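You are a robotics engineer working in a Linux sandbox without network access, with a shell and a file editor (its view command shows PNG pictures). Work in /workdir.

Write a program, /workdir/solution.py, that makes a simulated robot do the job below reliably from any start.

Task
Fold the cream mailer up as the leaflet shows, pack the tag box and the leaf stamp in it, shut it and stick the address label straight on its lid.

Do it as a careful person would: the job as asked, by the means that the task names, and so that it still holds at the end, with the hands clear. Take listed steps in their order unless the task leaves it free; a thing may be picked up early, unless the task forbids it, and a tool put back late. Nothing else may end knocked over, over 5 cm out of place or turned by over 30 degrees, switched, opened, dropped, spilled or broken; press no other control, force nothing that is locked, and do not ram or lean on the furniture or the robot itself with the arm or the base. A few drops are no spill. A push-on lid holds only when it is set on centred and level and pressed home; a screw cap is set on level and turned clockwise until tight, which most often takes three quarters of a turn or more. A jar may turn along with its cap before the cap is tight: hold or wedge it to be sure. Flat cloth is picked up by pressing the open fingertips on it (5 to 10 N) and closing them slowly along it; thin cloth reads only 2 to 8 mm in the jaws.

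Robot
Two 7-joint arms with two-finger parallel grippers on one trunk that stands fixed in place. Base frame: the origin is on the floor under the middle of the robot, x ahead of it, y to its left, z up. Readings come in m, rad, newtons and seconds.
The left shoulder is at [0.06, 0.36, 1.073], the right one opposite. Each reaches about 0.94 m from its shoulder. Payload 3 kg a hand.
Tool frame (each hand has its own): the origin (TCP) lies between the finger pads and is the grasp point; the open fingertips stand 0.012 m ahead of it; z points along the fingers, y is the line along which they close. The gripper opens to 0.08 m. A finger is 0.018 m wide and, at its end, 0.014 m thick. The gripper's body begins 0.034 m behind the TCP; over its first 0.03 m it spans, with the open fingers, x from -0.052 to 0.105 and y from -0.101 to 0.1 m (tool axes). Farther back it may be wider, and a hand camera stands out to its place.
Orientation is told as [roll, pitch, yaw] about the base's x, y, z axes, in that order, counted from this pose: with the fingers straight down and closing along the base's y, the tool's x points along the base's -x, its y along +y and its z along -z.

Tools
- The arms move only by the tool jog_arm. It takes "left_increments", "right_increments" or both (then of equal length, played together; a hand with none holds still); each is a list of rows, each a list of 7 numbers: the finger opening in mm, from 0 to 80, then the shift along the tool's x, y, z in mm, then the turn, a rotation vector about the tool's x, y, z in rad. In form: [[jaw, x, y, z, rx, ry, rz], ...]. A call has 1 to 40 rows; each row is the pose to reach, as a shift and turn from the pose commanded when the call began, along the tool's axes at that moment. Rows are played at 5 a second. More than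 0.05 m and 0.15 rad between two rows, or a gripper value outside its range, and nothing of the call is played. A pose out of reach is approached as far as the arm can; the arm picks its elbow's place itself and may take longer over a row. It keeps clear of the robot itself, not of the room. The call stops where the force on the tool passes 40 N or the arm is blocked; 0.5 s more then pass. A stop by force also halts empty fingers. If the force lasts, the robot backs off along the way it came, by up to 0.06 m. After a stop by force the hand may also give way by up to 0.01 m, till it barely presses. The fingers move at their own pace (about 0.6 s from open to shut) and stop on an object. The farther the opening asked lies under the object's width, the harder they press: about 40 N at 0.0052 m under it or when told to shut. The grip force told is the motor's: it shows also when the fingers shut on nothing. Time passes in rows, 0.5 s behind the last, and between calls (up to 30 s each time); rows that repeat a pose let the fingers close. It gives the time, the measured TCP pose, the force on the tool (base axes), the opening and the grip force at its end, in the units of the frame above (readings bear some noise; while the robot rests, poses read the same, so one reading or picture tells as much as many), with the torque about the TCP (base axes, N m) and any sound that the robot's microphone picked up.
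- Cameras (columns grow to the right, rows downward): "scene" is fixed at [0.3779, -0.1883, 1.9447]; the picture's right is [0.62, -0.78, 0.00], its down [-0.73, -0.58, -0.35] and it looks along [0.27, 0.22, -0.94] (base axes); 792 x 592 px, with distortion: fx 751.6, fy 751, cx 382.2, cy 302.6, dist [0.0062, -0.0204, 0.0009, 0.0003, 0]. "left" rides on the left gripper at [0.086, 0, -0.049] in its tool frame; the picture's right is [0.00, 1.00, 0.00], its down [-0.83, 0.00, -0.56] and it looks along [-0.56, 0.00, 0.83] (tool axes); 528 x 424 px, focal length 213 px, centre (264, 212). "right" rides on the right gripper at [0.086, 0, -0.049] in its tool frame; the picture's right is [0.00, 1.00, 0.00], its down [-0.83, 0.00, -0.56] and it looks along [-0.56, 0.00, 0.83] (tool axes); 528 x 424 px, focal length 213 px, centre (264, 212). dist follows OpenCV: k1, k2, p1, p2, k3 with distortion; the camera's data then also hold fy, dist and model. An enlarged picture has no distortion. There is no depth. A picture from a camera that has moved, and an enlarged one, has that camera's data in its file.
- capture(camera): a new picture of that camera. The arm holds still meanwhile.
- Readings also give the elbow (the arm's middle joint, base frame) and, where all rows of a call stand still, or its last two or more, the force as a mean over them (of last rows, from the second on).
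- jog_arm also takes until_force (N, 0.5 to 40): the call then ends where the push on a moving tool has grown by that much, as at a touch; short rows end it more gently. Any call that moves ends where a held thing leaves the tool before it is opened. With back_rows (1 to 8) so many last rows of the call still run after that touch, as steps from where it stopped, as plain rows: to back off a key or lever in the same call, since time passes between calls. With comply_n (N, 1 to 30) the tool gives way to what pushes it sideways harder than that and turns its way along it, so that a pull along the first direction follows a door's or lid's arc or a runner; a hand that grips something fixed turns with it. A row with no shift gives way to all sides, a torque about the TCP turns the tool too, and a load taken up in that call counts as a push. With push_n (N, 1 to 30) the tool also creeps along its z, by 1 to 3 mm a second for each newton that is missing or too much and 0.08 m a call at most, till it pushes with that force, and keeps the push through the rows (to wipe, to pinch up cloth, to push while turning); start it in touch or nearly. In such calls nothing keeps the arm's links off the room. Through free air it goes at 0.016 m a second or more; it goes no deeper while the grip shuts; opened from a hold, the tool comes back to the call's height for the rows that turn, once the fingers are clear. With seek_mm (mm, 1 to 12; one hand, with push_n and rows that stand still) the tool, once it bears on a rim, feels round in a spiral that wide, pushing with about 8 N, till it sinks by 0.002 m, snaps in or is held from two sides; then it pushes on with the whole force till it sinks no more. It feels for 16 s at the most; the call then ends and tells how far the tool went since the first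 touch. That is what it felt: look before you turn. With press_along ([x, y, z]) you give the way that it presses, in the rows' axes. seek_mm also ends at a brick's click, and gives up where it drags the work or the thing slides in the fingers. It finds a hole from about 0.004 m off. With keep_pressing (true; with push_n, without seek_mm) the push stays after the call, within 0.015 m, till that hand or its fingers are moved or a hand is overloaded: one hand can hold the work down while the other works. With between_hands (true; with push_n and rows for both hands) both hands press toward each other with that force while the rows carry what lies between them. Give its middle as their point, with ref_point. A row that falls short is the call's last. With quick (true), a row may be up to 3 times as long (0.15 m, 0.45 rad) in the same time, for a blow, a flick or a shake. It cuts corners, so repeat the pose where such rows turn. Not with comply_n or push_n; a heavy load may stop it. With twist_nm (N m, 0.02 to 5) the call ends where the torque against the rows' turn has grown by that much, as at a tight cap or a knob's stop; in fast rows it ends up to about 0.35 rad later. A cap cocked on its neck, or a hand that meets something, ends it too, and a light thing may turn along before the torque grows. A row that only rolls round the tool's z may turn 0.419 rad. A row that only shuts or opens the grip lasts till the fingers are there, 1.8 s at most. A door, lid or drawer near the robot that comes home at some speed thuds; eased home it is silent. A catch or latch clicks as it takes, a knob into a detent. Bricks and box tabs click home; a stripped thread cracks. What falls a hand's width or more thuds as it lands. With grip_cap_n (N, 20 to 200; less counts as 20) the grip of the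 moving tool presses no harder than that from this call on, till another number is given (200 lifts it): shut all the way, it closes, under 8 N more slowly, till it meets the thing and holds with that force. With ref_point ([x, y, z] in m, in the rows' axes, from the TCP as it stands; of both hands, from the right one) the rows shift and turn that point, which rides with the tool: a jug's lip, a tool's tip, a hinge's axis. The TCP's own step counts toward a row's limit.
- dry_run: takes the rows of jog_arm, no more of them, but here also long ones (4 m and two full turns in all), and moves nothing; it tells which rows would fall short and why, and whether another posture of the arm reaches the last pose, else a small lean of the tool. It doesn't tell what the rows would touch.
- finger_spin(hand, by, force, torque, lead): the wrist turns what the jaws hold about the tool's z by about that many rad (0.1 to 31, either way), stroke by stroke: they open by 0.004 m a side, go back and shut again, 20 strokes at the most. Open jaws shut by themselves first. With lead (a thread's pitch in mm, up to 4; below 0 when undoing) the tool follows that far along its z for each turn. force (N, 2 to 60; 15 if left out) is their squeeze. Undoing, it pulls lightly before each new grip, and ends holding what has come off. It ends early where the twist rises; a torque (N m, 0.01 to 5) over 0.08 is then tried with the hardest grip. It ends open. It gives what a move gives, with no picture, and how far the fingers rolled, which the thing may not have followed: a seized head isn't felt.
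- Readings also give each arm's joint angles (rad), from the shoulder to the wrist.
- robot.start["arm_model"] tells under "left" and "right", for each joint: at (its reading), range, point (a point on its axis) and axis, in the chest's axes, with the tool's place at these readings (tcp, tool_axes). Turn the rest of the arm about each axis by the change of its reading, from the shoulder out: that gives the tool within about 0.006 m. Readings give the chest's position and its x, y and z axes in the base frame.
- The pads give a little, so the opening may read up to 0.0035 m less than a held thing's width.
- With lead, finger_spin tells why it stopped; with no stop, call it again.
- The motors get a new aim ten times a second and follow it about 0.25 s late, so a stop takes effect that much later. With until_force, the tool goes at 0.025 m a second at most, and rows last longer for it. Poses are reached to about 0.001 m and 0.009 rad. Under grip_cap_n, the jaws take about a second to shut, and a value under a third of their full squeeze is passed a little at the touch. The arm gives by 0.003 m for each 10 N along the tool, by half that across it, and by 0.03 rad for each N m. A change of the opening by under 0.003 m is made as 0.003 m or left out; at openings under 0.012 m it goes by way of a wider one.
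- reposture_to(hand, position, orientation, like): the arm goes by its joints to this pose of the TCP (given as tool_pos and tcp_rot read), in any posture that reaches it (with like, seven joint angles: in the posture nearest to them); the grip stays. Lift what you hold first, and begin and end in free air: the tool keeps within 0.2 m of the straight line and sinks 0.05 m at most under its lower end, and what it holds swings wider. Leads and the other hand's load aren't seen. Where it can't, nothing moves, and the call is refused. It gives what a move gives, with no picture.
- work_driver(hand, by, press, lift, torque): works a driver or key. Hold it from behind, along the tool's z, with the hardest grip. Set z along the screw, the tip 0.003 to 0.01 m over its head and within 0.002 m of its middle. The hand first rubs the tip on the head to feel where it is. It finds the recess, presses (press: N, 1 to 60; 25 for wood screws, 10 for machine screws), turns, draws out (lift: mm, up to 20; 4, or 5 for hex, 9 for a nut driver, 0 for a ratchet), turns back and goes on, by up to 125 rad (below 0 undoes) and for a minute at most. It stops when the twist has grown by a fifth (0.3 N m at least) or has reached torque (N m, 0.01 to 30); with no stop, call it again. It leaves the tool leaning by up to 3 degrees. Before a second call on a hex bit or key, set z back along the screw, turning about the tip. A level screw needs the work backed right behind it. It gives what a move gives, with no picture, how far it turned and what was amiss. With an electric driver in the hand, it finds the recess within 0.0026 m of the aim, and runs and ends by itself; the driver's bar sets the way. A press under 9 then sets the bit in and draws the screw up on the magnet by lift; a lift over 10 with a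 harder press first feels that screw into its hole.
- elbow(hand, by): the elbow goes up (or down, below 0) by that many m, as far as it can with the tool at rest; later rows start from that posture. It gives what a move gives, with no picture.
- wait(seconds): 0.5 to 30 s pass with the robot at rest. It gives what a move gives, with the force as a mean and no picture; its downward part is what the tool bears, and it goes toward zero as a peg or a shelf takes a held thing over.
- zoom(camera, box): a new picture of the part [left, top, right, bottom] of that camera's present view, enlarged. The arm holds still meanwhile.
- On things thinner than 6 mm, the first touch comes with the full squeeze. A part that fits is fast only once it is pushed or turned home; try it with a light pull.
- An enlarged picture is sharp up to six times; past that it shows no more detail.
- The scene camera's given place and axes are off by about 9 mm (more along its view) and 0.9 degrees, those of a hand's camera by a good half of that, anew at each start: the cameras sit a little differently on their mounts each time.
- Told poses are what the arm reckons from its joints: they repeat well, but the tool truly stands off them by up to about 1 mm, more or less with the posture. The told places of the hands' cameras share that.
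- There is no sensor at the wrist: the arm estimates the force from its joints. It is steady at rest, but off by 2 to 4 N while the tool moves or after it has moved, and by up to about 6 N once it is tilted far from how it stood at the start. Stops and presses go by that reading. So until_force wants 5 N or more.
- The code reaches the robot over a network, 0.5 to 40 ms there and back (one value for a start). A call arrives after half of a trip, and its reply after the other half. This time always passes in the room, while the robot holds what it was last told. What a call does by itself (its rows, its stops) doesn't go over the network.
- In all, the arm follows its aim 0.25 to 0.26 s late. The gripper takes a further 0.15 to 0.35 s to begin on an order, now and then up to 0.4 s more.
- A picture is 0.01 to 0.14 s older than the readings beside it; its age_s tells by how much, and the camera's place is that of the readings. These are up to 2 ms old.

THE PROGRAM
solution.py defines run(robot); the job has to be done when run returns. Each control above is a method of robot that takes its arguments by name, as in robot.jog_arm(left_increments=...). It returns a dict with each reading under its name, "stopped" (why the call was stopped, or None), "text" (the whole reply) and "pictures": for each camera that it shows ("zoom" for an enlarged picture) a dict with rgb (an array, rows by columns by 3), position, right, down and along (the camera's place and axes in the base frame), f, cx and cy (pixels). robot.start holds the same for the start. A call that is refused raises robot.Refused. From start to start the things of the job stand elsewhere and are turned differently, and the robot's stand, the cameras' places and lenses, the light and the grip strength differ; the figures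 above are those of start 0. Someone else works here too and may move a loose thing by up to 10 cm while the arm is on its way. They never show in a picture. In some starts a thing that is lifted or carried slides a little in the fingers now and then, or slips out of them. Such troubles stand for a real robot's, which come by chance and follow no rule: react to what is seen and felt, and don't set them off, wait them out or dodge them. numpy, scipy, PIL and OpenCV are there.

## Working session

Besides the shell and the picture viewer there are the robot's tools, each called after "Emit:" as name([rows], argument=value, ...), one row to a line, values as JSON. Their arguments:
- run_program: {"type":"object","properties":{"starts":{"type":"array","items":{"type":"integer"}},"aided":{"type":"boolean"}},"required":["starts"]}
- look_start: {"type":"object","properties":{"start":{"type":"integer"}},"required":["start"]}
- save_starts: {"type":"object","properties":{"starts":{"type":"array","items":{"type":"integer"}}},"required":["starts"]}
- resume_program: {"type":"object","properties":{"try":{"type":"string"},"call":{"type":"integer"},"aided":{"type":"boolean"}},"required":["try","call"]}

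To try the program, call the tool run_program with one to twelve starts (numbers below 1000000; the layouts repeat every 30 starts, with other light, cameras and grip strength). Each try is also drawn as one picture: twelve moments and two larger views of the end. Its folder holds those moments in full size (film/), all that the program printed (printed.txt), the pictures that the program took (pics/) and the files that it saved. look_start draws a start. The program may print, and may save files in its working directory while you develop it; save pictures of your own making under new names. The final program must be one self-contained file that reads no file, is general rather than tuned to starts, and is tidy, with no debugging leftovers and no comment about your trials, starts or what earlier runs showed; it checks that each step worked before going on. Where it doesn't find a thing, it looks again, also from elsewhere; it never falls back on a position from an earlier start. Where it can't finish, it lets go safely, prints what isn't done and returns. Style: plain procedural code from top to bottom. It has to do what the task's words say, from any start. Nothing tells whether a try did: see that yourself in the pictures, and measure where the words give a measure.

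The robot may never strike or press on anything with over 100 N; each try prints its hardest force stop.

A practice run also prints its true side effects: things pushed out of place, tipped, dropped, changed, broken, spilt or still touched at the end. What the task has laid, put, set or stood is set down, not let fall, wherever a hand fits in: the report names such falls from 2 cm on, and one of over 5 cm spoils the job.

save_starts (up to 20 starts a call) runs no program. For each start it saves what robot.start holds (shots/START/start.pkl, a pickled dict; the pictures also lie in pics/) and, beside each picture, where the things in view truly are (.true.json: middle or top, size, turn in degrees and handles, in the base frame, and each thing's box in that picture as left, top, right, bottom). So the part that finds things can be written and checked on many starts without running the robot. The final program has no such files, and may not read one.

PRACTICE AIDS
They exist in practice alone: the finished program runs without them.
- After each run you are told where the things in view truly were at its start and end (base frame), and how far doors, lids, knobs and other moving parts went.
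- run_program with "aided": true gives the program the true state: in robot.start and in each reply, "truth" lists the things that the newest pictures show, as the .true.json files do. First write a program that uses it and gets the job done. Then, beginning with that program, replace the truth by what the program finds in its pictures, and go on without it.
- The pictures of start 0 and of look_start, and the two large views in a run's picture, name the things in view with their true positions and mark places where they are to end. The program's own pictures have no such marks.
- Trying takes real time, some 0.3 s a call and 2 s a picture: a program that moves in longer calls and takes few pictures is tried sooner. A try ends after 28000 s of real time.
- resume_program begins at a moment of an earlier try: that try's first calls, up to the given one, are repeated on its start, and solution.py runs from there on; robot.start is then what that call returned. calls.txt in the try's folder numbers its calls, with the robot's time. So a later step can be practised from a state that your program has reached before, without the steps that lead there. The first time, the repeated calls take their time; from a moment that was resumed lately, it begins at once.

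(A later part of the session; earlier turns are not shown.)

```bash
cd /workdir; cat dev/fold.py
```

```text
# ---------------------------------------------------------------- holding the mailer

def park(s, height=200.0):
    """Take a hand out to its side of the mailer."""
    travel({s: pose_at(vec(-50, s * 270, height), hand_axes(s * V), 60)}, height)


def inspect(s, *names, **limits):
    """Look at the mailer from above one side."""
    travel({s: pose_at(vec(-10, s * 110, 250), hand_axes(s * V, s * V, 10), 80)}, 250)
    return look(s, *names, **limits)


def see_mailer(looking, *arguments):
    """Look at the free-standing mailer; if it has been moved, follow it and look again."""
    try:
        looking(*arguments)
    except Trouble:
        looking(*arguments)


def press(s, point, axes, jaw=0.0, depth=9.0, height=150.0):
    """Hold the flat blank down with the fingertips."""
    target = touching(point, -W, axes, jaw)
    travel({s: target}, height)
    move(s, shifted(target, 12 * W), shifted(target, 4 * W))
    move(s, shifted(target, -depth * W), speed=15)
    if force(s)[2] > 24:
        bear_down(s, (21 - force(s)[2]) / 2.5)


def bear_down(s, depth):
    move(s, shifted(state['aim'][s], -depth * W), speed=15)


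def lift_off(s):
    move(s, shifted(state['aim'][s], 18 * W), speed=60, loose=True)


def take_hold(s, grip, back, what, thickest=5.0, squeeze=0.0):
    """Come in along the fingers, shut them and check that card is between them."""
    move(s, shifted(grip, -back * grip[1][:, 2]), grip, speed=130)
    width = jaws(s, squeeze)
    if not 1.5 < width < thickest:
        raise Trouble(f'the {what} is not in the fingers')
    elbow_up(s)


def let_go(s, opening=28.0, back=55.0):
    jaws(s, opening)
    move(s, shifted(state['aim'][s], 6 * W - back * state['aim'][s][1][:, 2]))


def hold_front_wall(s):
    grip = pose_at(vec(-59, s * 55, 42), hand_axes(s * V, s * V, 30), 42)
    travel({s: shifted(grip, -50 * grip[1][:, 2])}, 120)
    take_hold(s, grip, 50, 'front wall')


def hold_side_wall(s):
    grip = pose_at(vec(-38, s * 90, 40), hand_axes(-U, -U, 12), 32)
    travel({s: shifted(grip, -40 * grip[1][:, 2])}, 130)
    take_hold(s, grip, 40, 'side wall', thickest=13.0, squeeze=6.0)
    bear_down(s, 5)


def hold_lid(s, depth):
    """Grip the upright lid by its top corner and press the mailer onto the table with it."""
    grip = pose_at(vec(61, s * 86, 158), hand_axes(s * V, s * V, 48), 64, depth=0.0)
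    travel({s: shifted(grip, state['frame'] @ vec(-31, s * 120, 0))}, 195)
    take_hold(s, grip, 70, 'lid')
    bear_down(s, depth)


def release():
    """Put back what is carried, let go of the mailer and take both hands clear."""
    if state['load'] is not None:
        travel({-1: state['load']})
        move(-1, state['load'], speed=60, loose=True)
        jaws(-1, min(80, measured(-1)[2] + 26))
        state['load'] = None
    for s in HAND:
        _, axes, width = measured(s)
        if state['aim'][s][2] < width - 1.5:
            jaws(s, min(80, width + 30))
        move(s, shifted(state['aim'][s], -50 * axes[:, 2]), speed=80, loose=True)
    for s in HAND:
        park(s, 260)


# ---------------------------------------------------------------- placing the blank

def survey():
    """Find the blank, the board and the table's edge, and choose where to fold and where to pack."""
    for x, y, height in ((560, 200, 410), (600, 260, 380), (520, 150, 430)):
        travel({s: (vec(x, s * y, TABLE + height), hand_axes(-U, U, 4), 80.0) for s in HAND}, 300)
        views = [take_view(s) for s in HAND]
        state['board'], turned, share = fit_rectangle(views[1], BOARD_SIZE, vec(640, -190, BOARD_TOP), 0.0, -1, 170, 18)
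        if share > 0.55 and find_mailer(views[0], 180, 55):
            break
    else:
        raise Trouble('the blank and the board are not to be seen')
    board_side = state['board'][1] + (100 * cos(turned) + 160 * abs(sin(turned)))
    edge = find_table_edge(views)
    x = max(525, edge + 74)
    state['place'] = vec(min(state['origin'][0], x), np.clip(board_side + 315, 135, max(np.interp(x, (535, 580), (250, 225)), board_side + 267)), TABLE)
    state['packing place'] = vec(x, np.clip(board_side + 240, 135, max(np.interp(x, (535, 580), (265, 180)), board_side + 200)), TABLE)
    travel({-1: (vec(450, -330, 0), DOWNWARD, 80.0)}, 260)


def locate():
    """Find the mailer from high up, wherever it has got to."""
    for u, v in ((-60, 30), (-20, 110), (-110, -20)):
        travel({1: pose_at(vec(u, v, 290), hand_axes(-U), 80)}, 290)
        if find_mailer(take_view(1)):
            return
    raise Trouble('the mailer is not to be seen')


def in_place():
    return np.all(np.abs(state['origin'] - state['place']) < (11, 6, 1)) and abs(heading()) < 3


def slide_blank():
    """Draw the flat blank by its two sides in turn to where both hands reach all of it, square to the robot."""
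    for _ in range(16):
        locate()
        if in_place():
            return
        spots = vec(48, 142, CARD), vec(48, -142, CARD)
        ways = [state['place'] + spot - state['origin'] - state['frame'] @ spot for spot in spots]
        spot, way = max(zip(spots, ways), key=lambda pair: np.linalg.norm(pair[1]) - 0.3 * pair[1][0])
        camera = unit(state['frame'].T @ way) * np.sign(way @ (V - U))
        aside = np.cross(W, camera)
        press(1, spot, hand_axes(camera, aside * np.sign(aside @ (V - U) + 1e-6), 18), depth=5.0, height=90)
        move(1, shifted(state['aim'][1], 1.05 * way), speed=30, loose=True)
        lift_off(1)
        shift_mailer(way / 2, 0.0)
    raise Trouble('the blank does not go where it is slid')


def carry_tray():
    """Slide the mailer into place by the front wall, which the left hand holds, and let go."""
    position, axes, jaw = state['aim'][1]
    position, axes = state['place'] + local(position), state['frame'].T @ axes
    move(1, (position, axes, jaw), speed=80, loose=True)
    state.update(origin=state['place'], frame=np.eye(3))
    let_go(1)


def regain():
    """After a mishap: hands clear, find the mailer again and bring it back to its place."""
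    release()
    if 'place' not in state:
        return
    if state['angles']['front'] < 70:
        return slide_blank()
    locate()
    inspect(1)
    if not in_place() and state['angles']['lid'] < 30:
        hold_front_wall(1)
        carry_tray()
        inspect(1)
    park(1)


def calibrate_cameras():
    """Fit each hand camera's mount to its pictures of the flat blank from three sides."""
    for s in HAND:
        park(-s, 250)
        views = []
        for u, v, w, camera in ((-60, 20, 250, -U), (60, 130, 120, -U), (20, 90, 150, s * V), (60, 120, 200, U)):
            move(s, pose_at(vec(u, s * v, w), hand_axes(camera), 80))
            settle(s)
            views.append(take_view(s))
        move(s, pose_at(vec(0, s * 170, 210), hand_axes(s * V), 80))
        stages = (16, 12, 8, 6), (4, 3, 2, 2), (4, 3, 2, 2, 1.5)
        if not find_mailer(views[0]) or [refine_mailer(views, calibrate=True, reaches=stage) for stage in stages][-1] < 0.85:
            raise Trouble('the pictures of the blank do not agree')
    state['calibrated'] = True


# ---------------------------------------------------------------- raising flaps off the table

def feel_table(s, spot, axes):
    """The height at which the table reads under this hand, felt through the card."""
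    tip = pose_at(spot + CARD * W, axes)
    move(s, shifted(tip, 12 * W), shifted(tip, 4 * W))
    for _ in range(3):
        move(s, shifted(tip, 2.5 * W))
        stopped = move(s, shifted(tip, -2 * W), speed=3)
        floor = local(measured(s)[0])[2] - TIP - CARD
        move(s, shifted(tip, 6 * W))
        if not stopped:
            break
    return floor


def lift_edge(s, hinge, out, length, axes, floor, squeeze, feel, top, hold):
    """Push a finger's corner against a flap's edge and carry the edge up by friction."""
    def corner(point):
        return pose_at(point, axes, side=-out, reach=FINGER)

    edge = hinge + length * out + (floor - MID) * W
    move(s, corner(edge + 10 * out + 9 * W), corner(edge + 10 * out + 4 * W), speed=100)
    if local(measured(s)[0])[2] - TIP - floor > 6:
        state['place'] = state['place'] - 10 * state['frame'] @ out
        raise Trouble('there is no room for the fingers beside the blank')
    move(s, corner(edge + 8 * out + 1.6 * W), corner(edge + 3 * out + 1.6 * W), speed=12)
    skim = (2.1 - (local(measured(s)[0])[2] - TIP - floor)) * W
    move(s, corner(edge + 2 * out + skim), corner(edge - feel * out + skim), speed=8)
    slack = (local(measured(s)[0]) - edge) @ out - FINGER
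    log('   floor', round(floor, 2), 'height', round(local(measured(s)[0])[2] - TIP - floor, 2), 'slack', round(slack, 2))
    start = hinge + slack * out + (floor + 0.2) * W
    move(s, *[corner(on_flap(start, out, W, angle, length - squeeze, 0.8)) for angle in (0, 3, *np.linspace(10, top, top // 8))], loose=True)
    pause(hold)
    move(s, *[corner(on_flap(hinge, out, W, angle, length + gap)) for angle, gap in ((top - 4, 12), (top - 25, 35))], speed=100, loose=True)


def raise_flap(s, name, hinge, out, length, camera, least, floor=None, squeeze=3.5, feel=4.5, top=80, hold=2.0):
    """Lift a flap off the table until it stays up by at least `least` degrees."""
    axes = hand_axes(camera)
    for attempt in range(6):
        travel({s: pose_at(hinge + (length + 20) * out, axes, 70)}, 125)
        if look(s, name) >= least:
            return
        if floor is None:
            floor = feel_table(s, hinge + (length - 18) * out - MID * W, axes)
        lift_edge(s, hinge, out, length, axes, floor - 0.15 * attempt, squeeze + 0.5 * attempt, feel + attempt, top, hold)
    raise Trouble(f'a flap ({name}) does not come up')


def fold_back_ear(s):
    """Push a raised back ear right over, so that it springs back to upright."""
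    hinge, out, axes = vec(84, s * 90, MID), s * V, hand_axes(-U, s * V, 20)

    def corner(point):
        return pose_at(point, axes, side=-out, reach=FINGER)

    under = [hinge + 56 * (cos(a) * out + sin(a) * W) - 13 * W - 4 * out for a in range(35, 76, 10)]
    over = [on_flap(hinge, out, W, a, 42, MID) for a in np.linspace(85, 153, 9)]
    back = [on_flap(hinge, out, W, a, r, MID) for a, r in ((130, 42), (110, 42), (90, 42), (70, 48), (70, 80))]
    entry = hinge + 62 * out + 14 * W
    for _ in range(3):
        if state['angles']['back ear', s] > 80:
            return
        move(s, corner(entry + 12 * out + 50 * W), corner(entry))
        move(s, *map(corner, [entry - 12 * out] + under + over), speed=50, loose=True)
        pause(10)
        move(s, *map(corner, back), speed=80, loose=True)
        travel({s: pose_at(vec(60, s * 190, 0), hand_axes(-U), 70)}, 120)
        look(s, ('back ear', s), low=20)
    raise Trouble('a back ear does not stand')


def crease_side(s):
    """Stand up the back ear and raise the inner wall on one side."""
    holding = hand_axes(-s * V, -s * V, 25)
    travel({s: pose_at(vec(84, s * 170, 0), hand_axes(-U), 70), -s: pose_at(vec(-20, -s * 100, 0), holding, 60)})
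    press(-s, vec(-20, -s * 30, CARD), holding, 60, depth=7.5)
    raise_flap(s, ('back ear', s), vec(84, s * 90, MID), s * V, 56, -U, least=24)
    fold_back_ear(s)
    raise_flap(s, ('inner', s), vec(-20, s * 159, MID), s * V, 58, -U, least=30, hold=6.0)
    lift_off(-s)


def fold_front_wall():
    """Scoop the slightly raised front wall up with the narrow side of the fingers and push it right over."""
    hinge, out = vec(-59, -4, MID), -U

    def axes(a):
        return hand_axes(out, out, np.interp(a, (60, 150), (12, 27)))

    def under(a, gap=0.0):
        tip = on_flap(hinge, out, W, a, 59 - np.interp(a, (20, 50), (4, 1)), MID) + gap * out + 9 * axes(a)[:, 0] + 13 * axes(a)[:, 2]
        return pose_at(tip + max(0, 4 - tip[2]) * W, axes(a))

    def over(a):
        return touching(on_flap(hinge, out, W, a, np.interp(a, (85, 125, 150), (48, 52, 47)), MID), -on_flap(0, out, W, a, 0, 1), axes(a))

    move(1, shifted(under(12, 25), 70 * W), shifted(under(12, 25), 25 * W), shifted(under(12, 14), 4 * W), under(12, 10))
    move(1, *map(under, range(12, 77, 8)), *map(over, np.linspace(85, 149, 9)), speed=40, loose=True)
    pause(14)
    move(1, *map(over, (130, 110, 90, 75)), shifted(over(75), state['frame'] @ (20 * out + 30 * W)), speed=80, loose=True)


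def stand_front_wall():
    """Lift the front wall by its edge and fold it over, while the right hand holds the base down."""
    holding = turn(V, 20) @ hand_axes(U, -V, 20)
    travel({-1: pose_at(vec(10, -200, 0), hand_axes(-V)), 1: pose_at(vec(-45, 24, 0), hand_axes(V))})
    floor = feel_table(1, vec(-45, 24, 0), hand_axes(V))
    travel({1: pose_at(vec(-138, 60, 0), hand_axes(V), 70)}, 125)
    press(-1, vec(10, -40, CARD), holding, depth=13.0)
    raise_flap(1, 'front', vec(-59, 24, MID), -U, 59, V, least=13, floor=floor, squeeze=5.5, feel=10, top=50, hold=3.0)
    for enough in (82, 82, 75, 65):
        lift_off(-1)
        if state['angles']['front'] > enough:
            return travel({-1: pose_at(vec(0, -170, 0), hand_axes(-V), 60)})
        press(-1, vec(13, -42, CARD), holding, depth=13.0, height=30)
        fold_front_wall()
        travel({1: pose_at(vec(-100, 70, 0), hand_axes(V), 70)}, 130)
        state['angles'].update({('front ear', s): -12.0 for s in HAND})
        look(1, 'front')
    raise Trouble('the front wall does not stand')


# ---------------------------------------------------------------- erecting the tray

def fold_front_ear(s):
    """Sweep a front ear round until it nearly lies on the front wall, while the other hand holds that wall."""
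    axes, hinge = hand_axes(s * V, s * V, 8), vec(-59, s * 90, 37)

    def sweep(angle):
        return touching(on_flap(hinge, s * V, U, angle, 38, MID), -on_flap(0, s * V, U, angle, 0, 1), axes)

    travel({s: pose_at(vec(-75, s * 150, 0), hand_axes(s * V), 70)}, 130)
    hold_front_wall(-s)
    state['angles']['front'] = 90
    for _ in range(4):
        if look(s, ('front ear', s), low=-20) > 80:
            return let_go(-s)
        start = shifted(sweep(0), state['frame'] @ (-24 * U))
        travel({s: start}, 110)
        move(s, start)
        path = [sweep(a) for a in (*range(0, 150, 10), 153)]
        move(s, *path, speed=60, loose=True)
        pause(10)
        move(s, *path[:6:-1], raised(path[7], 110), speed=100, loose=True)
        travel({s: pose_at(vec(-75, s * 150, 0), hand_axes(s * V), 70)}, 130)
    raise Trouble('a front ear does not stay in')


def raise_back_wall():
    """Turn the back wall up by its left ear in two goes; the right hand then holds it by the lid."""
    def held(angle, lean, jaw):
        return pose_at(on_flap(vec(59, 90, MID), U, W, angle, 33, -41), hand_axes(-U, U, lean), jaw, depth=0.0)

    travel({1: pose_at(vec(-20, 150, 0), hand_axes(V), 70)}, 200)
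    hold_front_wall(-1)
    rest = max(0.0, look(1, 'back', high=90))
    travel({1: pose_at(vec(120, 90, 0), hand_axes(-U, U, 20), 34)}, 130)
    most = np.interp(state['origin'][0], (470, 580), (50, 43))
< truncated lines 345-348 >
...in np.linspace(start, end, 13)], speed=60)
        pause(3)
    state['angles'].update(back=85, lid=5)
    let_go(-1)
    hold_lid(-1, 11)
    let_go(1, 34, 60)
    move(-1, shifted(state['aim'][-1], -2.5 * state['frame'][:, 0]), speed=15)


def seat_tabs(s):
    """Guide a rolled wall's tabs over the slots between the fingers and press it down with the palm till they click home.

    Return whether the wall was under the palm.
    """
    def astride(w, jaw):
        return pose_at(vec(-6, v, w), hand_axes(-U), jaw)

    state['heard'], v, depth = '', s * 90.5, 10.0
    for guiding in 3 * (9.4, 9.0, 9.7):
        move(s, astride(20, 15), astride(20, 15), speed=20, loose=True)
        jaws(s, guiding, loose=True)
        v = np.clip(local(measured(s)[0])[1], v - 2, v + 2)
        for jaw in (guiding, guiding + 3.2):
            jaws(s, jaw, loose=True)
            for _ in range(5):
                stopped = move(s, astride(depth + 1, jaw), astride(depth, jaw), astride(depth, jaw), speed=8, loose=True)
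                if local(measured(s)[0])[2] < 22:
                    return False
                if stopped or force(s)[2] > 31:
                    break
                depth -= min(3.0, (34.5 - force(s)[2]) / 2.8)
            depth += 2.5 * bool(stopped)
            pause(2)
        if 'click' in state['heard']:
            return True
    raise Trouble('a side wall does not lock')


def lock(*names):
    state['angles'].update(dict.fromkeys(names, 90.0))
    state['locked'].update(names)


def roll_over(s):
    """Stand a side wall up, roll it over the ears and lock it in the slots."""
    upright = hand_axes(-U)

    def pulled(outer, inner, jaw=0.0):
        point = vec(-6, s * 93, MID)
        for angle, length in ((outer, 59), ((outer + inner) / 2, 7), (inner, 36)):
            point = on_flap(point, s * V, W, angle, length)
        return pose_at(point, hand_axes(-U, s * V, 90 - inner), jaw)

    def inner_finger(v, w, jaw, reach):
        return pose_at(vec(-6, s * v, w), upright, jaw, side=-s * V, reach=jaw / 2 + reach)

    def over(angle, radius, jaw, reach):
        _, v, w = on_flap(vec(0, 90, 60), W, -V, angle, radius, 3)
        return inner_finger(v, w, jaw, reach)

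    def astride(w, jaw, v=90.5):
        return pose_at(vec(-6, s * v, w), upright, jaw)

    travel({s: pose_at(vec(-30, s * 150, 0), upright, 70)}, 160)
    look(s)
    take_hold(s, shifted(pulled(0, 64, 70), -2 * W), 60, 'inner wall')
    move(s, *[pulled(outer, min(64 + outer, 101)) for outer in range(0, 85, 6)], speed=80)
    pause(4)
    jaws(s, 60)
    move(s, inner_finger(85, 135, 70, FINGER))
    for _ in range(2):
        move(s, inner_finger(178, 135, 70, FINGER), inner_finger(178, 82, 70, FINGER))
        move(s, *[over(a, 45 + a / 13, 70, FINGER) for a in range(0, 91, 10)], speed=80, loose=True)
        move(s, *[over(a, 38, min(70, 38 * sin(a) + 3 * abs(cos(a)) + 6 + 0.4 * (135 - a)), 0) for a in np.linspace(90, 135, 7)], speed=60, loose=True)
        move(s, astride(33, 28, 83), astride(27, 20), astride(25, 16), speed=20, loose=True)
        seated = seat_tabs(s)
        move(s, astride(30, 24), astride(40, 60), astride(135, 60), speed=100, loose=True)
        if seated:
            return lock(*[(part, s) for part in ('outer', 'top', 'inner', 'front ear', 'back ear')])
    raise Trouble('a side wall does not roll over')


def close_left_side():
    raise_back_wall()
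    roll_over(1)
    park(1)
    let_go(-1, 40, 70)
    park(-1)


def close_right_side():
    inspect(1)
    hold_front_wall(1)
    bear_down(1, 5)
    roll_over(-1)
    lock('front', 'back')
    state['angles']['lid'] = -1.0
    state['place'] = state['packing place']
    travel({-1: pose_at(vec(-50, -330, 0), hand_axes(-U), 70)}, 190)
    bear_down(1, -4)
    carry_tray()
    park(1)


# ---------------------------------------------------------------- packing and shutting
# Each thing to be packed, and the v of its place in the tray.
GOODS = {'tag box': 28, 'leaf stamp': -30}


def pick_up(name):
    """Take a thing by its sides; return the width held, or None."""
    _, width, _, _ = THINGS[name]
    top, turned, _ = find_thing(name)
    grip = top + (TIP - 9) * W, hand_axes(-vec(cos(turned), sin(turned), 0)), width + 26.0
    move(-1, shifted(grip, 70 * W), shifted(grip, 18 * W))
    if not move(-1, grip, speed=25, until_force=15) and abs(jaws(-1, 0) - width) < 5:
        state['load'] = shifted(grip, W, 0.0)
        return measured(-1)[2]
    jaws(-1, 80)
    return None


def look_into_tray(v, jaw):
    travel({-1: pose_at(vec(-15, v, 150), hand_axes(-U), jaw)}, 115)
    look(-1)


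def in_tray(name):
    return colour_patch(state['view'], name, state['origin'] + 20 * W, (52, 80)) is not None


def pack(name):
    """Carry a thing from the board into the tray, and see that it lies there."""
    v = GOODS[name]
    for _ in range(5):
        held = pick_up(name)
        if held is None:
            continue
        travel({-1: pose_at(vec(-15, min(-255, local(state['load'][0])[1]), 0), hand_axes(-U))}, 115)
        see_mailer(look_into_tray, v, 0.0)
        if measured(-1)[2] > held - 5:
            place = pose_at(vec(0, v, 19.5), hand_axes(-U))
            move(-1, shifted(place, 80 * W), shifted(place, 15 * W), speed=120)
            move(-1, place, speed=25, until_force=15)
        state['load'] = None
        jaws(-1, held + 7)
        move(-1, raised(state['aim'][-1], 115))
        see_mailer(look_into_tray, v, 80.0)
        if in_tray(name):
            return
    raise Trouble(f'the {name} is not in the tray')


def fold_tuck():
    """Push the tuck flap forward and down while the right hand holds the lid."""
    axes = hand_axes(-U)

    def sweep(angle):
        radius = np.interp(angle, (75, 105), (42, 33))
        return touching(on_flap(vec(61, 25, 175.3), W, -U, angle, radius, MID), -on_flap(0, W, -U, angle, 0, 1), axes)

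    for _ in range(4):
        park(-1)
        if inspect(1, 'tuck') > 55:
            return
        hold_lid(-1, 8)
        start = shifted(sweep(0), state['frame'] @ (18 * U))
        travel({1: start}, 265)
        move(1, start)
        path = [sweep(a) for a in range(0, 116, 10)] + [sweep(115)]
        move(1, *path, speed=60, loose=True)
        pause(8)
        move(1, *path[:5:-1], raised(path[6], 265), speed=100, loose=True)
        park(1, 255)
        let_go(-1, 40, 70)
    raise Trouble('the tuck flap does not stay folded')


def fold_wing(s):
    """Sweep a wing of the upright lid round until it nearly lies on the lid, while the other hand holds the tray."""
    axes = hand_axes(s * V, s * V, 65)

    def sweep(angle):
        hinge = vec(60 - 9 * cos(angle), s * 82.6, 122)
        return touching(on_flap(hinge, s * V, -U, angle, 40, MID), -on_flap(0, s * V, -U, angle, 0, 1), axes)

    travel({s: pose_at(vec(-50, s * 200, 0), hand_axes(s * V), 70)}, 170)
    hold_side_wall(-s)
    for _ in range(4):
        if inspect(s, ('wing', s)) > 86:
            return let_go(-s)
        start = shifted(sweep(0), state['frame'] @ (30 * U))
        aside = shifted(start, state['frame'] @ (s * 40 * V + 35 * W))
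        move(s, pose_at(vec(-50, s * 200, 230), hand_axes(s * V, s * V, 20)))
        move(s, shifted(aside, state['frame'] @ (-70 * U + 20 * W)), aside, start)
        path = [sweep(a) for a in (*range(0, 150, 10), 155)]
        move(s, *path, speed=60, loose=True)
        pause(11)
        move(s, *path[:7:-1], shifted(path[8], state['frame'] @ (s * 60 * V + 40 * W)), speed=100, loose=True)
        travel({s: pose_at(vec(-50, s * 200, 0), hand_axes(s * V), 70)}, 170)
    raise Trouble('a wing of the lid does not stay in')


def lid_angle():
    """Look how far the lid is shut; it is open as long as the stamp's red shows in the tray."""
    inspect(1, 'lid', low=-10, high=95)
    if in_tray('leaf stamp'):
        look(1, 'lid', low=-10, high=75)
    return state['angles']['lid']


def shut_lid():
    """Take lid and tuck flap between the fingers like a roof, lead the flap into the tray and press the lid home."""
    hinge = vec(61, 0, 60.35)

    def roof(tilt, fold, spare=0.0):
        axes = hand_axes(V, U, min(np.interp(state['origin'][0], (540, 580), (45, 37)), 53 - tilt))
        front = on_flap(on_flap(hinge, W, -U, tilt, 115), W, -U, tilt + fold, 31, MID)
        normal, back = on_flap(0, W, -U, tilt, 0, 1), axes[:, 1] * np.sign(axes[0, 1])
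        jaw = (MID + spare - (front - hinge) @ normal) / (back @ normal)
        return pose_at(front + jaw / 2 * back, axes, jaw)

    def pushed(u, w, pitch, jaw):
        return pose_at(vec(u, 0, w), hand_axes(V, U, pitch), jaw, side=U, reach=jaw / 2)

    park(-1)
    for _ in range(3):
        lid = lid_angle()
        if lid > 85:
            return
        tuck = look(1, 'tuck', low=40)
        tilt = min(lid + 15, 58)
        start = roof(lid, tuck - 20, 18)
        travel({1: start}, 250)
        move(1, start, speed=120)
        squeeze = ((lid, tuck, 12), (lid + 3, tuck + 3, 9), (tilt - 5, tuck + 8, 6), (tilt, 87, 3), (tilt, 95, 2), (tilt, 103, 1), (tilt, 112, 0))
        move(1, *[roof(*shape) for shape in squeeze], speed=30, loose=True)
        move(1, *[roof(angle, 112) for angle in np.linspace(tilt + 4, 72, 14)], speed=70, loose=True)
        move(1, pushed(-1, 78, -15, 53), pushed(-2, 75, -10, 56), pushed(-3, 72, -5, 62), speed=15, loose=True)
        move(1, pushed(-3, 70, -3, 70), pushed(-3, 68, -1, 79), pushed(-3, 68, -1, 79), speed=15, loose=True)
        move(1, pushed(-4, 62, 0, 79), pushed(-4, 54, 0, 79), speed=10, loose=True)
        pause(6)
        move(1, raised(state['aim'][1], 180), loose=True)
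        shift_mailer(-8 * state['frame'][:, 0], 0.0)
        state['angles'].update(lid=91, tuck=88)
    raise Trouble('the lid does not stay shut')


# ---------------------------------------------------------------- the label

def pick_label():
    """Pinch the right corner of the label where it overhangs the feeder, and peel it off; return that corner's u on the lid."""
    centre, turned, view = find_thing('label')
    deep, left = vec(cos(turned), sin(turned), 0), vec(-sin(turned), cos(turned), 0)
    beside = centre + np.array([[along * deep + across * left for across in range(-30, 31, 5)] for along in (-60, 60)])
    near, far = sample(view['colour'], project(view, beside)).mean(1) @ vec(-1, 0, 1)
    overhang = 1 if near > far else -1
    axes = hand_axes(-deep, -left, 67)
    grip = centre + 28 * overhang * deep - 28 * left + 5 * W - TIP * axes[:, 2], axes, 26.0
    away = shifted(grip, -40 * left + 12 * W)
    travel({-1: away}, 190)
    move(-1, away, shifted(grip, -18 * left + 3 * W), speed=120)
    if move(-1, grip, speed=40):
        raise Trouble('the fingers do not reach the label')
    jaws(-1, 0)
    state['load'] = shifted(grip, 3 * W, 0.0)
    move(-1, shifted(grip, 15 * W, 0.0), shifted(grip, 55 * W + 15 * overhang * deep, 0.0), speed=25, loose=True)
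    return 28 * overhang


def dab(u, v, axes):
    spot = touching(vec(u, v, 61.7), -W, axes)
    move(1, shifted(spot, 6 * W), speed=120)
    move(1, shifted(spot, -3.5 * W), shifted(spot, -3.5 * W), speed=20, loose=True)


def stick_label():
    """Lay the label's free end on the lid, press it on with the other hand, let go and press down the rest."""
    def held(v, w, jaw=0.0):
        return pose_at(vec(u, v, w), twist @ hand_axes(-U, -V, 62), jaw, depth=0.0)

    u, twist = pick_label(), np.eye(3)
    see_mailer(inspect, 1)
    hanging, presser = turn(U, -35), hand_axes(V, V, 15)
    travel({-1: held(-50, 140)}, 160)
    for _ in range(3):
        move(-1, held(-50, 140), speed=60)
        guess = state['origin'] + state['frame'] @ vec(0, -14, 115)
        centre, askew, share = fit_rectangle(take_view(1), THINGS['label'][0], guess, 0.0, 1, 15, 20, state['frame'] @ hanging)
        log('hanging', local(centre), round(askew, 1), round(share, 2))
        if share < 0.6:
            raise Trouble('the label is not in the fingers')
        if abs(askew) < 2.5 and abs(local(centre)[0]) < 4:
            break
        twist = turn(hanging[:, 2], -askew) @ twist
        u -= local(centre)[0] + 44 * sin(askew)
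    travel({1: pose_at(vec(0, 120, 130), presser)}, 160)
    move(-1, held(-50, 120), speed=100)
    move(-1, held(-50, 111), held(-54, 100), held(-57.5, 88), speed=20, loose=True)
    state['load'] = None
    move(1, pose_at(vec(0, 10, 100), presser))
    dab(0, 10, presser)
    move(-1, *[held(-58, 92, 10)] * 3, loose=True)
    move(-1, held(-84, 94, 10), speed=20, loose=True)
    move(-1, held(-150, 170, 10))
    park(-1)
    lift_off(1)
    for v in np.linspace(12, -62, 8):
        dab(0, v, hand_axes(-U, V, 10))
        move(1, shifted(state['aim'][1], 10 * W))


def check_box():
    """See that the lid is shut and the label lies straight on it, and take the hands clear."""
    lid = lid_angle()
    guess = state['origin'] + state['frame'] @ vec(0, -21, 62)
    centre, askew, share = fit_rectangle(state['view'], THINGS['label'][0], guess, 0.0, 1, 20, 20, state['frame'])
    log('laid', local(centre), round(askew, 1), round(share, 2))
    park(1)
    if lid < 85 or share < 0.6 or abs(askew) > 6:
        raise Trouble('the label is not seen straight on a shut lid')


# ---------------------------------------------------------------- the job

def attempt(step, *arguments):
    """Do a step; after a mishap, start it afresh, twice at the most."""
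    for _ in range(2):
        try:
            return step(*arguments)
        except Trouble as trouble:
            log('!! TROUBLE', trouble)
            regain()
    return step(*arguments)


def run(robot):
    begin(robot)
    steps = [
        ('find the blank', survey),
        ('slide it within reach', slide_blank),
        ('calibrate the cameras on it', calibrate_cameras),
        ('measure its place again', survey),
        ('square it up', slide_blank),
        ('crease its left side', crease_side, 1),
        ('crease its right side', crease_side, -1),
        ('stand the front wall up', stand_front_wall),
        ('fold the right front ear in', fold_front_ear, -1),
        ('fold the left front ear in', fold_front_ear, 1),
        ('raise the back wall and lock the left side', close_left_side),
        ('lock the right side', close_right_side),
        ('pack the tag box', pack, 'tag box'),
        ('pack the leaf stamp', pack, 'leaf stamp'),
        ('fold the tuck flap', fold_tuck),
        ('fold the left wing', fold_wing, 1),
        ('fold the right wing', fold_wing, -1),
        ('shut the lid', shut_lid),
        ('stick the label on', stick_label),
        ('check the box', check_box),
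    ]
    try:
        while steps:
            log('==', steps[0][0])
            attempt(*steps[0][1:])
            steps.pop(0)
    except (Trouble, robot.Refused) as trouble:
        print(f'Stopped: {trouble}. Not done:', '; '.join(step[0] for step in steps))
        release()
```

```bash
cd /workdir; cat dev/motion.py; cat dev/model.py
```

```text
import re

import cv2
import numpy as np
from scipy.optimize import least_squares
from scipy.spatial.transform import Rotation

U, V, W = np.eye(3)
DOWNWARD = np.diag([-1.0, 1.0, -1.0])
HAND = {1: 'left', -1: 'right'}
TABLE = 740.0
TIP = 12.0
FINGER = 14.0
CARD = 2.7
MID = CARD / 2
state = {}


class Trouble(Exception):
    """A step that cannot be finished."""


def vec(*xyz):
    return np.array(xyz, float)


def unit(v):
    return np.asarray(v, float) / np.linalg.norm(v)


def turn(axis, degrees):
    return Rotation.from_rotvec(unit(axis) * np.radians(degrees)).as_matrix()


def cos(degrees):
    return np.cos(np.radians(degrees))


def sin(degrees):
    return np.sin(np.radians(degrees))


# ---------------------------------------------------------------- arm motion
# Lengths are in mm. A pose is (TCP position, tool axes, jaw opening) in the base frame.

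def begin(robot):
    state.update(robot=robot, reading=robot.start, aim={}, heard='', load=None, mount={s: np.zeros(6) for s in HAND}, calibrated=False)
    state.update(origin=vec(560, 240, TABLE), frame=np.eye(3), angles=dict.fromkeys(PANELS, 0.0), locked=set())
    for s in HAND:
        state['aim'][s] = measured(s)


def measured(s):
    reading, hand = state['reading'], HAND[s]
    axes = Rotation.from_euler('xyz', reading[hand + '_tcp_rot']).as_matrix() @ DOWNWARD
    jaw = float(np.clip(1000 * reading[hand + '_gripper_width'], 0, 80))
    return 1000 * np.array(reading[hand + '_tool_pos']), axes, jaw


def force(s):
    return np.array(state['reading'][HAND[s] + '_ft_force'])


def call(control, **arguments):
    """Use one of the robot's controls; keep its readings and the sounds heard, and return its text."""
    state['reading'] = getattr(state['robot'], control)(**arguments)
    state['heard'] += ''.join(line for line in state['reading']['text'].splitlines() if line.startswith('heard'))
    return state['reading']['text']


def as_row(s, pose):
    origin, axes, _ = state['aim'][s]
    shift = axes.T @ (pose[0] - origin)
    spin = Rotation.from_matrix(axes.T @ pose[1]).as_rotvec()
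    return [float(x) for x in (pose[2], *shift, *spin)]


def rows_through(s, poses, speed=200.0):
    """Poses five a second that lead from the present aim through the given ones."""
    rows, last = [], state['aim'][s]
    for pose in poses:
        spin = Rotation.from_matrix(last[1].T @ pose[1]).as_rotvec()
        count = max(np.linalg.norm(pose[0] - last[0]) / (speed / 5), np.linalg.norm(spin) / 0.14, 1)
        count = int(np.ceil(count - 1e-6))
        for k in np.arange(1, count + 1) / count:
            rows.append((last[0] + k * (pose[0] - last[0]), last[1] @ Rotation.from_rotvec(k * spin).as_matrix(), pose[2]))
        last = pose
    return rows


def play(paths, loose=False, repeats=4, **options):
    """Play rows for one or both hands; return why the robot stopped early, or None.

    The rows go on after a jolt at the other hand, after the arms have crowded each other, and
    with `loose` after card that the fingers were only pushing has got away from them.
    """
    count = max(len(rows) for rows in paths.values())
    paths = {s: rows + rows[-1:] * (count - len(rows)) for s, rows in paths.items()}
    for first in range(0, count, 40):
        batch = {s: rows[first:first + 40] for s, rows in paths.items()}
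        increments = {HAND[s] + '_increments': [as_row(s, pose) for pose in rows] for s, rows in batch.items()}
        text = call('jog_arm', **increments, **options)
        state['aim'].update({s: rows[-1] for s, rows in batch.items()})
        trace(batch)
        why = state['reading']['stopped'] or ('out of reach' if 'out of reach' in text else None)
        if why is None:
            continue
        recover(batch)
        row, crowded = re.search(r'(?:stopped in|can:) row (\d+)', text), 'other arm' in text
        jolt = any(f'({HAND[s]} hand): the force' in text for s in HAND if s not in paths)
        if not (row and repeats and (crowded or jolt or loose and 'held thing' in why)):
            return why
        if crowded:
            for s in HAND:
                elbow_up(s)
        done = first + min(int(row.group(1)), len(next(iter(batch.values())))) - 1
        rest = {s: rows_through(s, rows[done:done + 1], 60) + rows[done + 1:] for s, rows in paths.items()}
        return play(rest, loose, repeats - 1, **options)
    return None


def recover(moved):
    """After a stop the robot aims at where its hands are; a hand that was holding the work presses again."""
    wanted = state['aim']
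    state['aim'] = {s: (*measured(s)[:2], wanted[s][2]) for s in HAND}
    for s in HAND:
        if s not in moved and np.linalg.norm(wanted[s][0] - state['aim'][s][0]) > 3 and not state.get('recovering'):
            state['recovering'] = True
            move(s, wanted[s], speed=15, loose=True, repeats=1)
            state['recovering'] = False


def move(s, *poses, speed=200.0, **options):
    return play({s: rows_through(s, poses, speed)}, **options)


def move_both(routes, speed=200.0):
    return play({s: rows_through(s, poses, speed) for s, poses in routes.items()})


def pause(seconds):
    call('wait', seconds=seconds)


def settle(s):
    """If a hand in free air stands off its aim, tell the robot the aim outright, so that both agree on it again."""
    position, axes, _ = state['aim'][s]
    if np.linalg.norm(measured(s)[0] - position) < 1.2:
        return
    orientation = Rotation.from_matrix(axes @ DOWNWARD).as_euler('xyz')
    joints = state['reading'][HAND[s] + '_joint angles']
    try:
        call('reposture_to', hand=HAND[s], position=list(position / 1000), orientation=list(orientation), like=joints)
    except state['robot'].Refused:
        return
    trace({s: [state['aim'][s]]})


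def elbow_up(s):
    """Raise an elbow that has swung in toward the other arm."""
    position, axes, _ = measured(s)
    shoulder = vec(60, s * 360, 1073)
    outward = s * unit(np.cross(W, position - 207 * axes[:, 2] - shoulder))
    for _ in range(3):
        if (1000 * np.array(state['reading'][HAND[s] + '_elbow']) - shoulder) @ outward > -50:
            return
        text = call('elbow', hand=HAND[s], by=0.1)
        trace({s: [state['aim'][s]]})
        if 'out of reach' in text:
            return


def jaws(s, opening, **options):
    move(s, *[(*state['aim'][s][:2], opening)] * 2, **options)
    return measured(s)[2]


def shifted(pose, shift, jaw=None):
    return pose[0] + np.asarray(shift, float), pose[1], pose[2] if jaw is None else jaw


def raised(pose, height):
    """The pose with its TCP at least that high over the table."""
    return shifted(pose, W * max(0.0, TABLE + height - pose[0][2]))


def travel(goals, height=150.0):
    """Take hands up to at least the given height, across, and only then down to that height over their goals."""
    routes = {}
    for s, goal in goals.items():
        level = max(height, min(state['aim'][s][0][2] - TABLE, 260))
        routes[s] = [raised(state['aim'][s], height), raised(goal, level), raised(goal, height)]
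    if move_both(routes) == 'out of reach':
        move_both({s: route[-1:] for s, route in routes.items()})
    for s in goals:
        elbow_up(s)
        settle(s)


# ---------------------------------------------------------------- poses in the mailer's frame
# u runs from the front wall to the lid, v to the left, w up; the origin is under the middle of the base.

def hand_axes(camera, toward=U, lean=0.0):
    """A hand pointing down with its camera on the given side, its body then leant toward a direction."""
    upright = np.column_stack([camera, np.cross(-W, camera), -W])
    return turn(np.cross(W, toward), lean) @ upright


def pose_at(point, axes, jaw=0.0, side=None, reach=0.0, depth=TIP):
    """The pose that puts a spot of the fingers on a point.

    The spot lies `depth` ahead of the TCP and `reach` from it along the jaws, toward `side`.
    """
    tcp = np.asarray(point, float) - depth * axes[:, 2]
    if side is not None:
        tcp = tcp - reach * axes[:, 1] * np.sign(axes[:, 1] @ side)
    return state['origin'] + state['frame'] @ tcp, state['frame'] @ axes, float(jaw)


def touching(point, push, axes, jaw=0.0):
    """The pose in which the fingertips, pushing in the given direction, just touch a point."""
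    n = axes.T @ unit(push)
    corner = vec(5, FINGER + jaw / 2, 0) * np.tanh(n / 0.1) + vec(0, 0, TIP - 4) + 4 * vec(n[0], 0, n[2]) / max(np.hypot(n[0], n[2]), 0.2)
    return pose_at(point - axes @ corner, axes, jaw, depth=0.0)


def local(point):
    return state['frame'].T @ (point - state['origin'])


def heading():
    return np.degrees(np.arctan2(state['frame'][1, 0], state['frame'][0, 0]))


def on_flap(hinge, out, up, angle, radius, behind=0.0):
    """A point of a flap that is folded by `angle`, `behind` its middle plane on the outer side."""
    return hinge + radius * (cos(angle) * out + sin(angle) * up) + behind * (sin(angle) * out - cos(angle) * up)


# ---------------------------------------------------------------- the mailer's panels
# Each panel: its parent, a point of its crease, the way it points when flat, and its outline (u, v).

def mirrored(half):
    return half + [(u, -v) for u, v in reversed(half)]


def mailer_panels():
    panels = {
        'base': (None, None, None, mirrored([(-59, 93), (59, 93)])),
        'front': ('base', (-59, 0), -U, mirrored([(-108, 0), (-110, 7.5), (-118.3, 11), (-118.3, 90), (-59, 90)])),
        'back': ('base', (59, 0), U, mirrored([(59, 90), (118, 90)])),
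        'lid': ('back', (118, 0), U, mirrored([(118, 82.6), (233, 82.6)])),
        'tuck': ('lid', (233, 0), U, mirrored([(233, 77.6), (268, 77.6), (280.7, 72.3), (286, 59.6)])),
    }
    ear = [(62.5, 90), (116.5, 90), (114.5, 120.5), (100.5, 145.5), (66, 145.5), (62.8, 142)]
    wing = [(120.5, 82.6), (226.5, 82.6), (219, 111), (208.5, 132.4), (170, 132.4), (147.7, 119.8), (133, 107), (124.5, 94)]
    for s in HAND:
        panels['front ear', s] = 'front', (0, s * 90), s * V, [(-u, s * v) for u, v in ear]
        panels['back ear', s] = 'back', (0, s * 90), s * V, [(u, s * v) for u, v in ear]
        panels['wing', s] = 'lid', (0, s * 82.6), s * V, [(u, s * v) for u, v in wing]
        panels['outer', s] = 'base', (0, s * 93), s * V, [(-60.6, s * 93), (-60.6, s * 152), (60.6, s * 152), (60.6, s * 93)]
        panels['top', s] = ('outer', s), (0, s * 152), s * V, [(-56, s * 152), (-56, s * 159), (56, s * 159), (56, s * 152)]
        panels['inner', s] = ('top', s), (0, s * 159), s * V, [(-56.2, s * 159), (-53.5, s * 217), (53.5, s * 217), (56.2, s * 159)]
    return panels


def rectangle(length, width, centre=(0, 0)):
    return np.array([(-1, -1), (1, -1), (1, 1), (-1, 1)]) * vec(length, width) / 2 + centre


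def along_outline(corners, spacing, hole=False):
    """Points spread along an outline and its direction at each, running with the material on the left."""
    corners = np.array([(u, v, 0.0) for u, v in corners])
    if (np.cross(corners, np.roll(corners, -1, 0))[:, 2].sum() < 0) != hole:
        corners = corners[::-1]
    points, tangents = [], []
    for a, b in zip(corners, np.roll(corners, -1, 0)):
        count = int(np.linalg.norm(b - a) / spacing + 0.3)
        points += [a + (b - a) * (k + 0.5) / count for k in range(count)]
        tangents += [unit(b - a)] * count if count else []
    return np.array(points), np.array(tangents)


def blank_map():
    """The flat blank at half a millimetre a cell, each cell holding its panel's number, or -1."""
    cells = np.full((1200, 1200), -1, np.int32)
    for number, panel in enumerate(PANELS.values()):
        cv2.fillPoly(cells, [np.round(32 * (np.array(panel[3])[:, ::-1] + 300)).astype(np.int32)], number, shift=4)
    return cells


def panel_at(flat_points):
    cell = np.clip(np.round(2 * (flat_points[:, :2] + 300)), 0, 1199).astype(int)
    return BLANK[cell[:, 0], cell[:, 1]]


def blank_edges():
    """Points on all outlines and slots: place, direction, panel, and the flap whose crease it is (or -1)."""
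    outlines = [along_outline(panel[3], 5) for panel in PANELS.values()]
    owners = list(range(len(PANELS))) + [0] * 4
    outlines += [along_outline(rectangle(25, 4.5, centre), 5, hole=True) for centre in rectangle(63, 174.5)]
    points, tangents = (np.vstack(part) for part in zip(*outlines))
    owner = np.repeat(owners, [len(part) for part, _ in outlines])
    beyond = panel_at(points + 0.8 * np.cross(tangents, W))
    return points, tangents, owner, np.where((beyond < 0) | (beyond == owner), -1, np.maximum(owner, beyond))


def panel_poses(origin, frame, angles):
    """For each panel, the turn and the shift that take points of the flat blank into the room."""
    poses = {None: (frame, origin)}
    for name, (parent, crease, out, _) in PANELS.items():
        spin, shift = poses[parent]
        if angles.get(name):
            pivot, fold = vec(*crease, MID), turn(np.cross(out, W), angles[name])
            spin, shift = spin @ fold, shift + spin @ (pivot - fold @ pivot)
        poses[name] = spin, shift
    return (np.array(part) for part in zip(*(poses[name] for name in PANELS)))


def mailer_edges(eye, origin, frame, angles):
    """The edges of the faces turned to a camera: points, directions, and 1 where the face is the brighter side."""
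    points, tangents, owner, crease = EDGES
    spins, shifts = panel_poses(origin, frame, angles)
    eyes = np.einsum('pij,pi->pj', spins, eye - shifts)[owner]
    side, outward = np.sign(eyes[:, 2] - MID)[:, None], np.cross(tangents, W)
    bend = np.array([angles.get(name, 0.0) for name in PANELS] + [0.0])[crease][:, None]
    flat = points + MID * (1 + side) * W - MID * side * sin(bend) * outward
    cut_shows, upward = ((eyes - points) * outward).sum(1) > 0, side[:, 0] * spins[owner, 2, 2]
    brighter = (crease < 0) & (upward > np.where(cut_shows, 0.4, 0.9))
    return np.einsum('nij,nj->ni', spins[owner], flat) + shifts[owner], np.einsum('nij,nj->ni', spins[owner], side * tangents), 1.0 * brighter


def edges_in_sight(eye, points, origin, frame, angles):
    """Which of the mailer's edges show: no other panel hides them, and they are no flat crease."""
    _, _, owner, crease = EDGES
    shows = np.array([angles.get(name, 0.0) for name in PANELS] + [90.0])[crease] > 55
    for number, (spin, shift) in enumerate(zip(*panel_poses(origin, frame, angles))):
        near, far = (points - shift) @ spin - MID * W, (eye - shift) @ spin - MID * W
        part = near[:, 2] / (near[:, 2] - far[2] + 1e-9)
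        shows &= (owner == number) | (part <= 0) | (part > 1) | (panel_at(near + part[:, None] * (far - near)) != number)
    return shows


PANELS = mailer_panels()
BLANK = blank_map()
EDGES = blank_edges()
```

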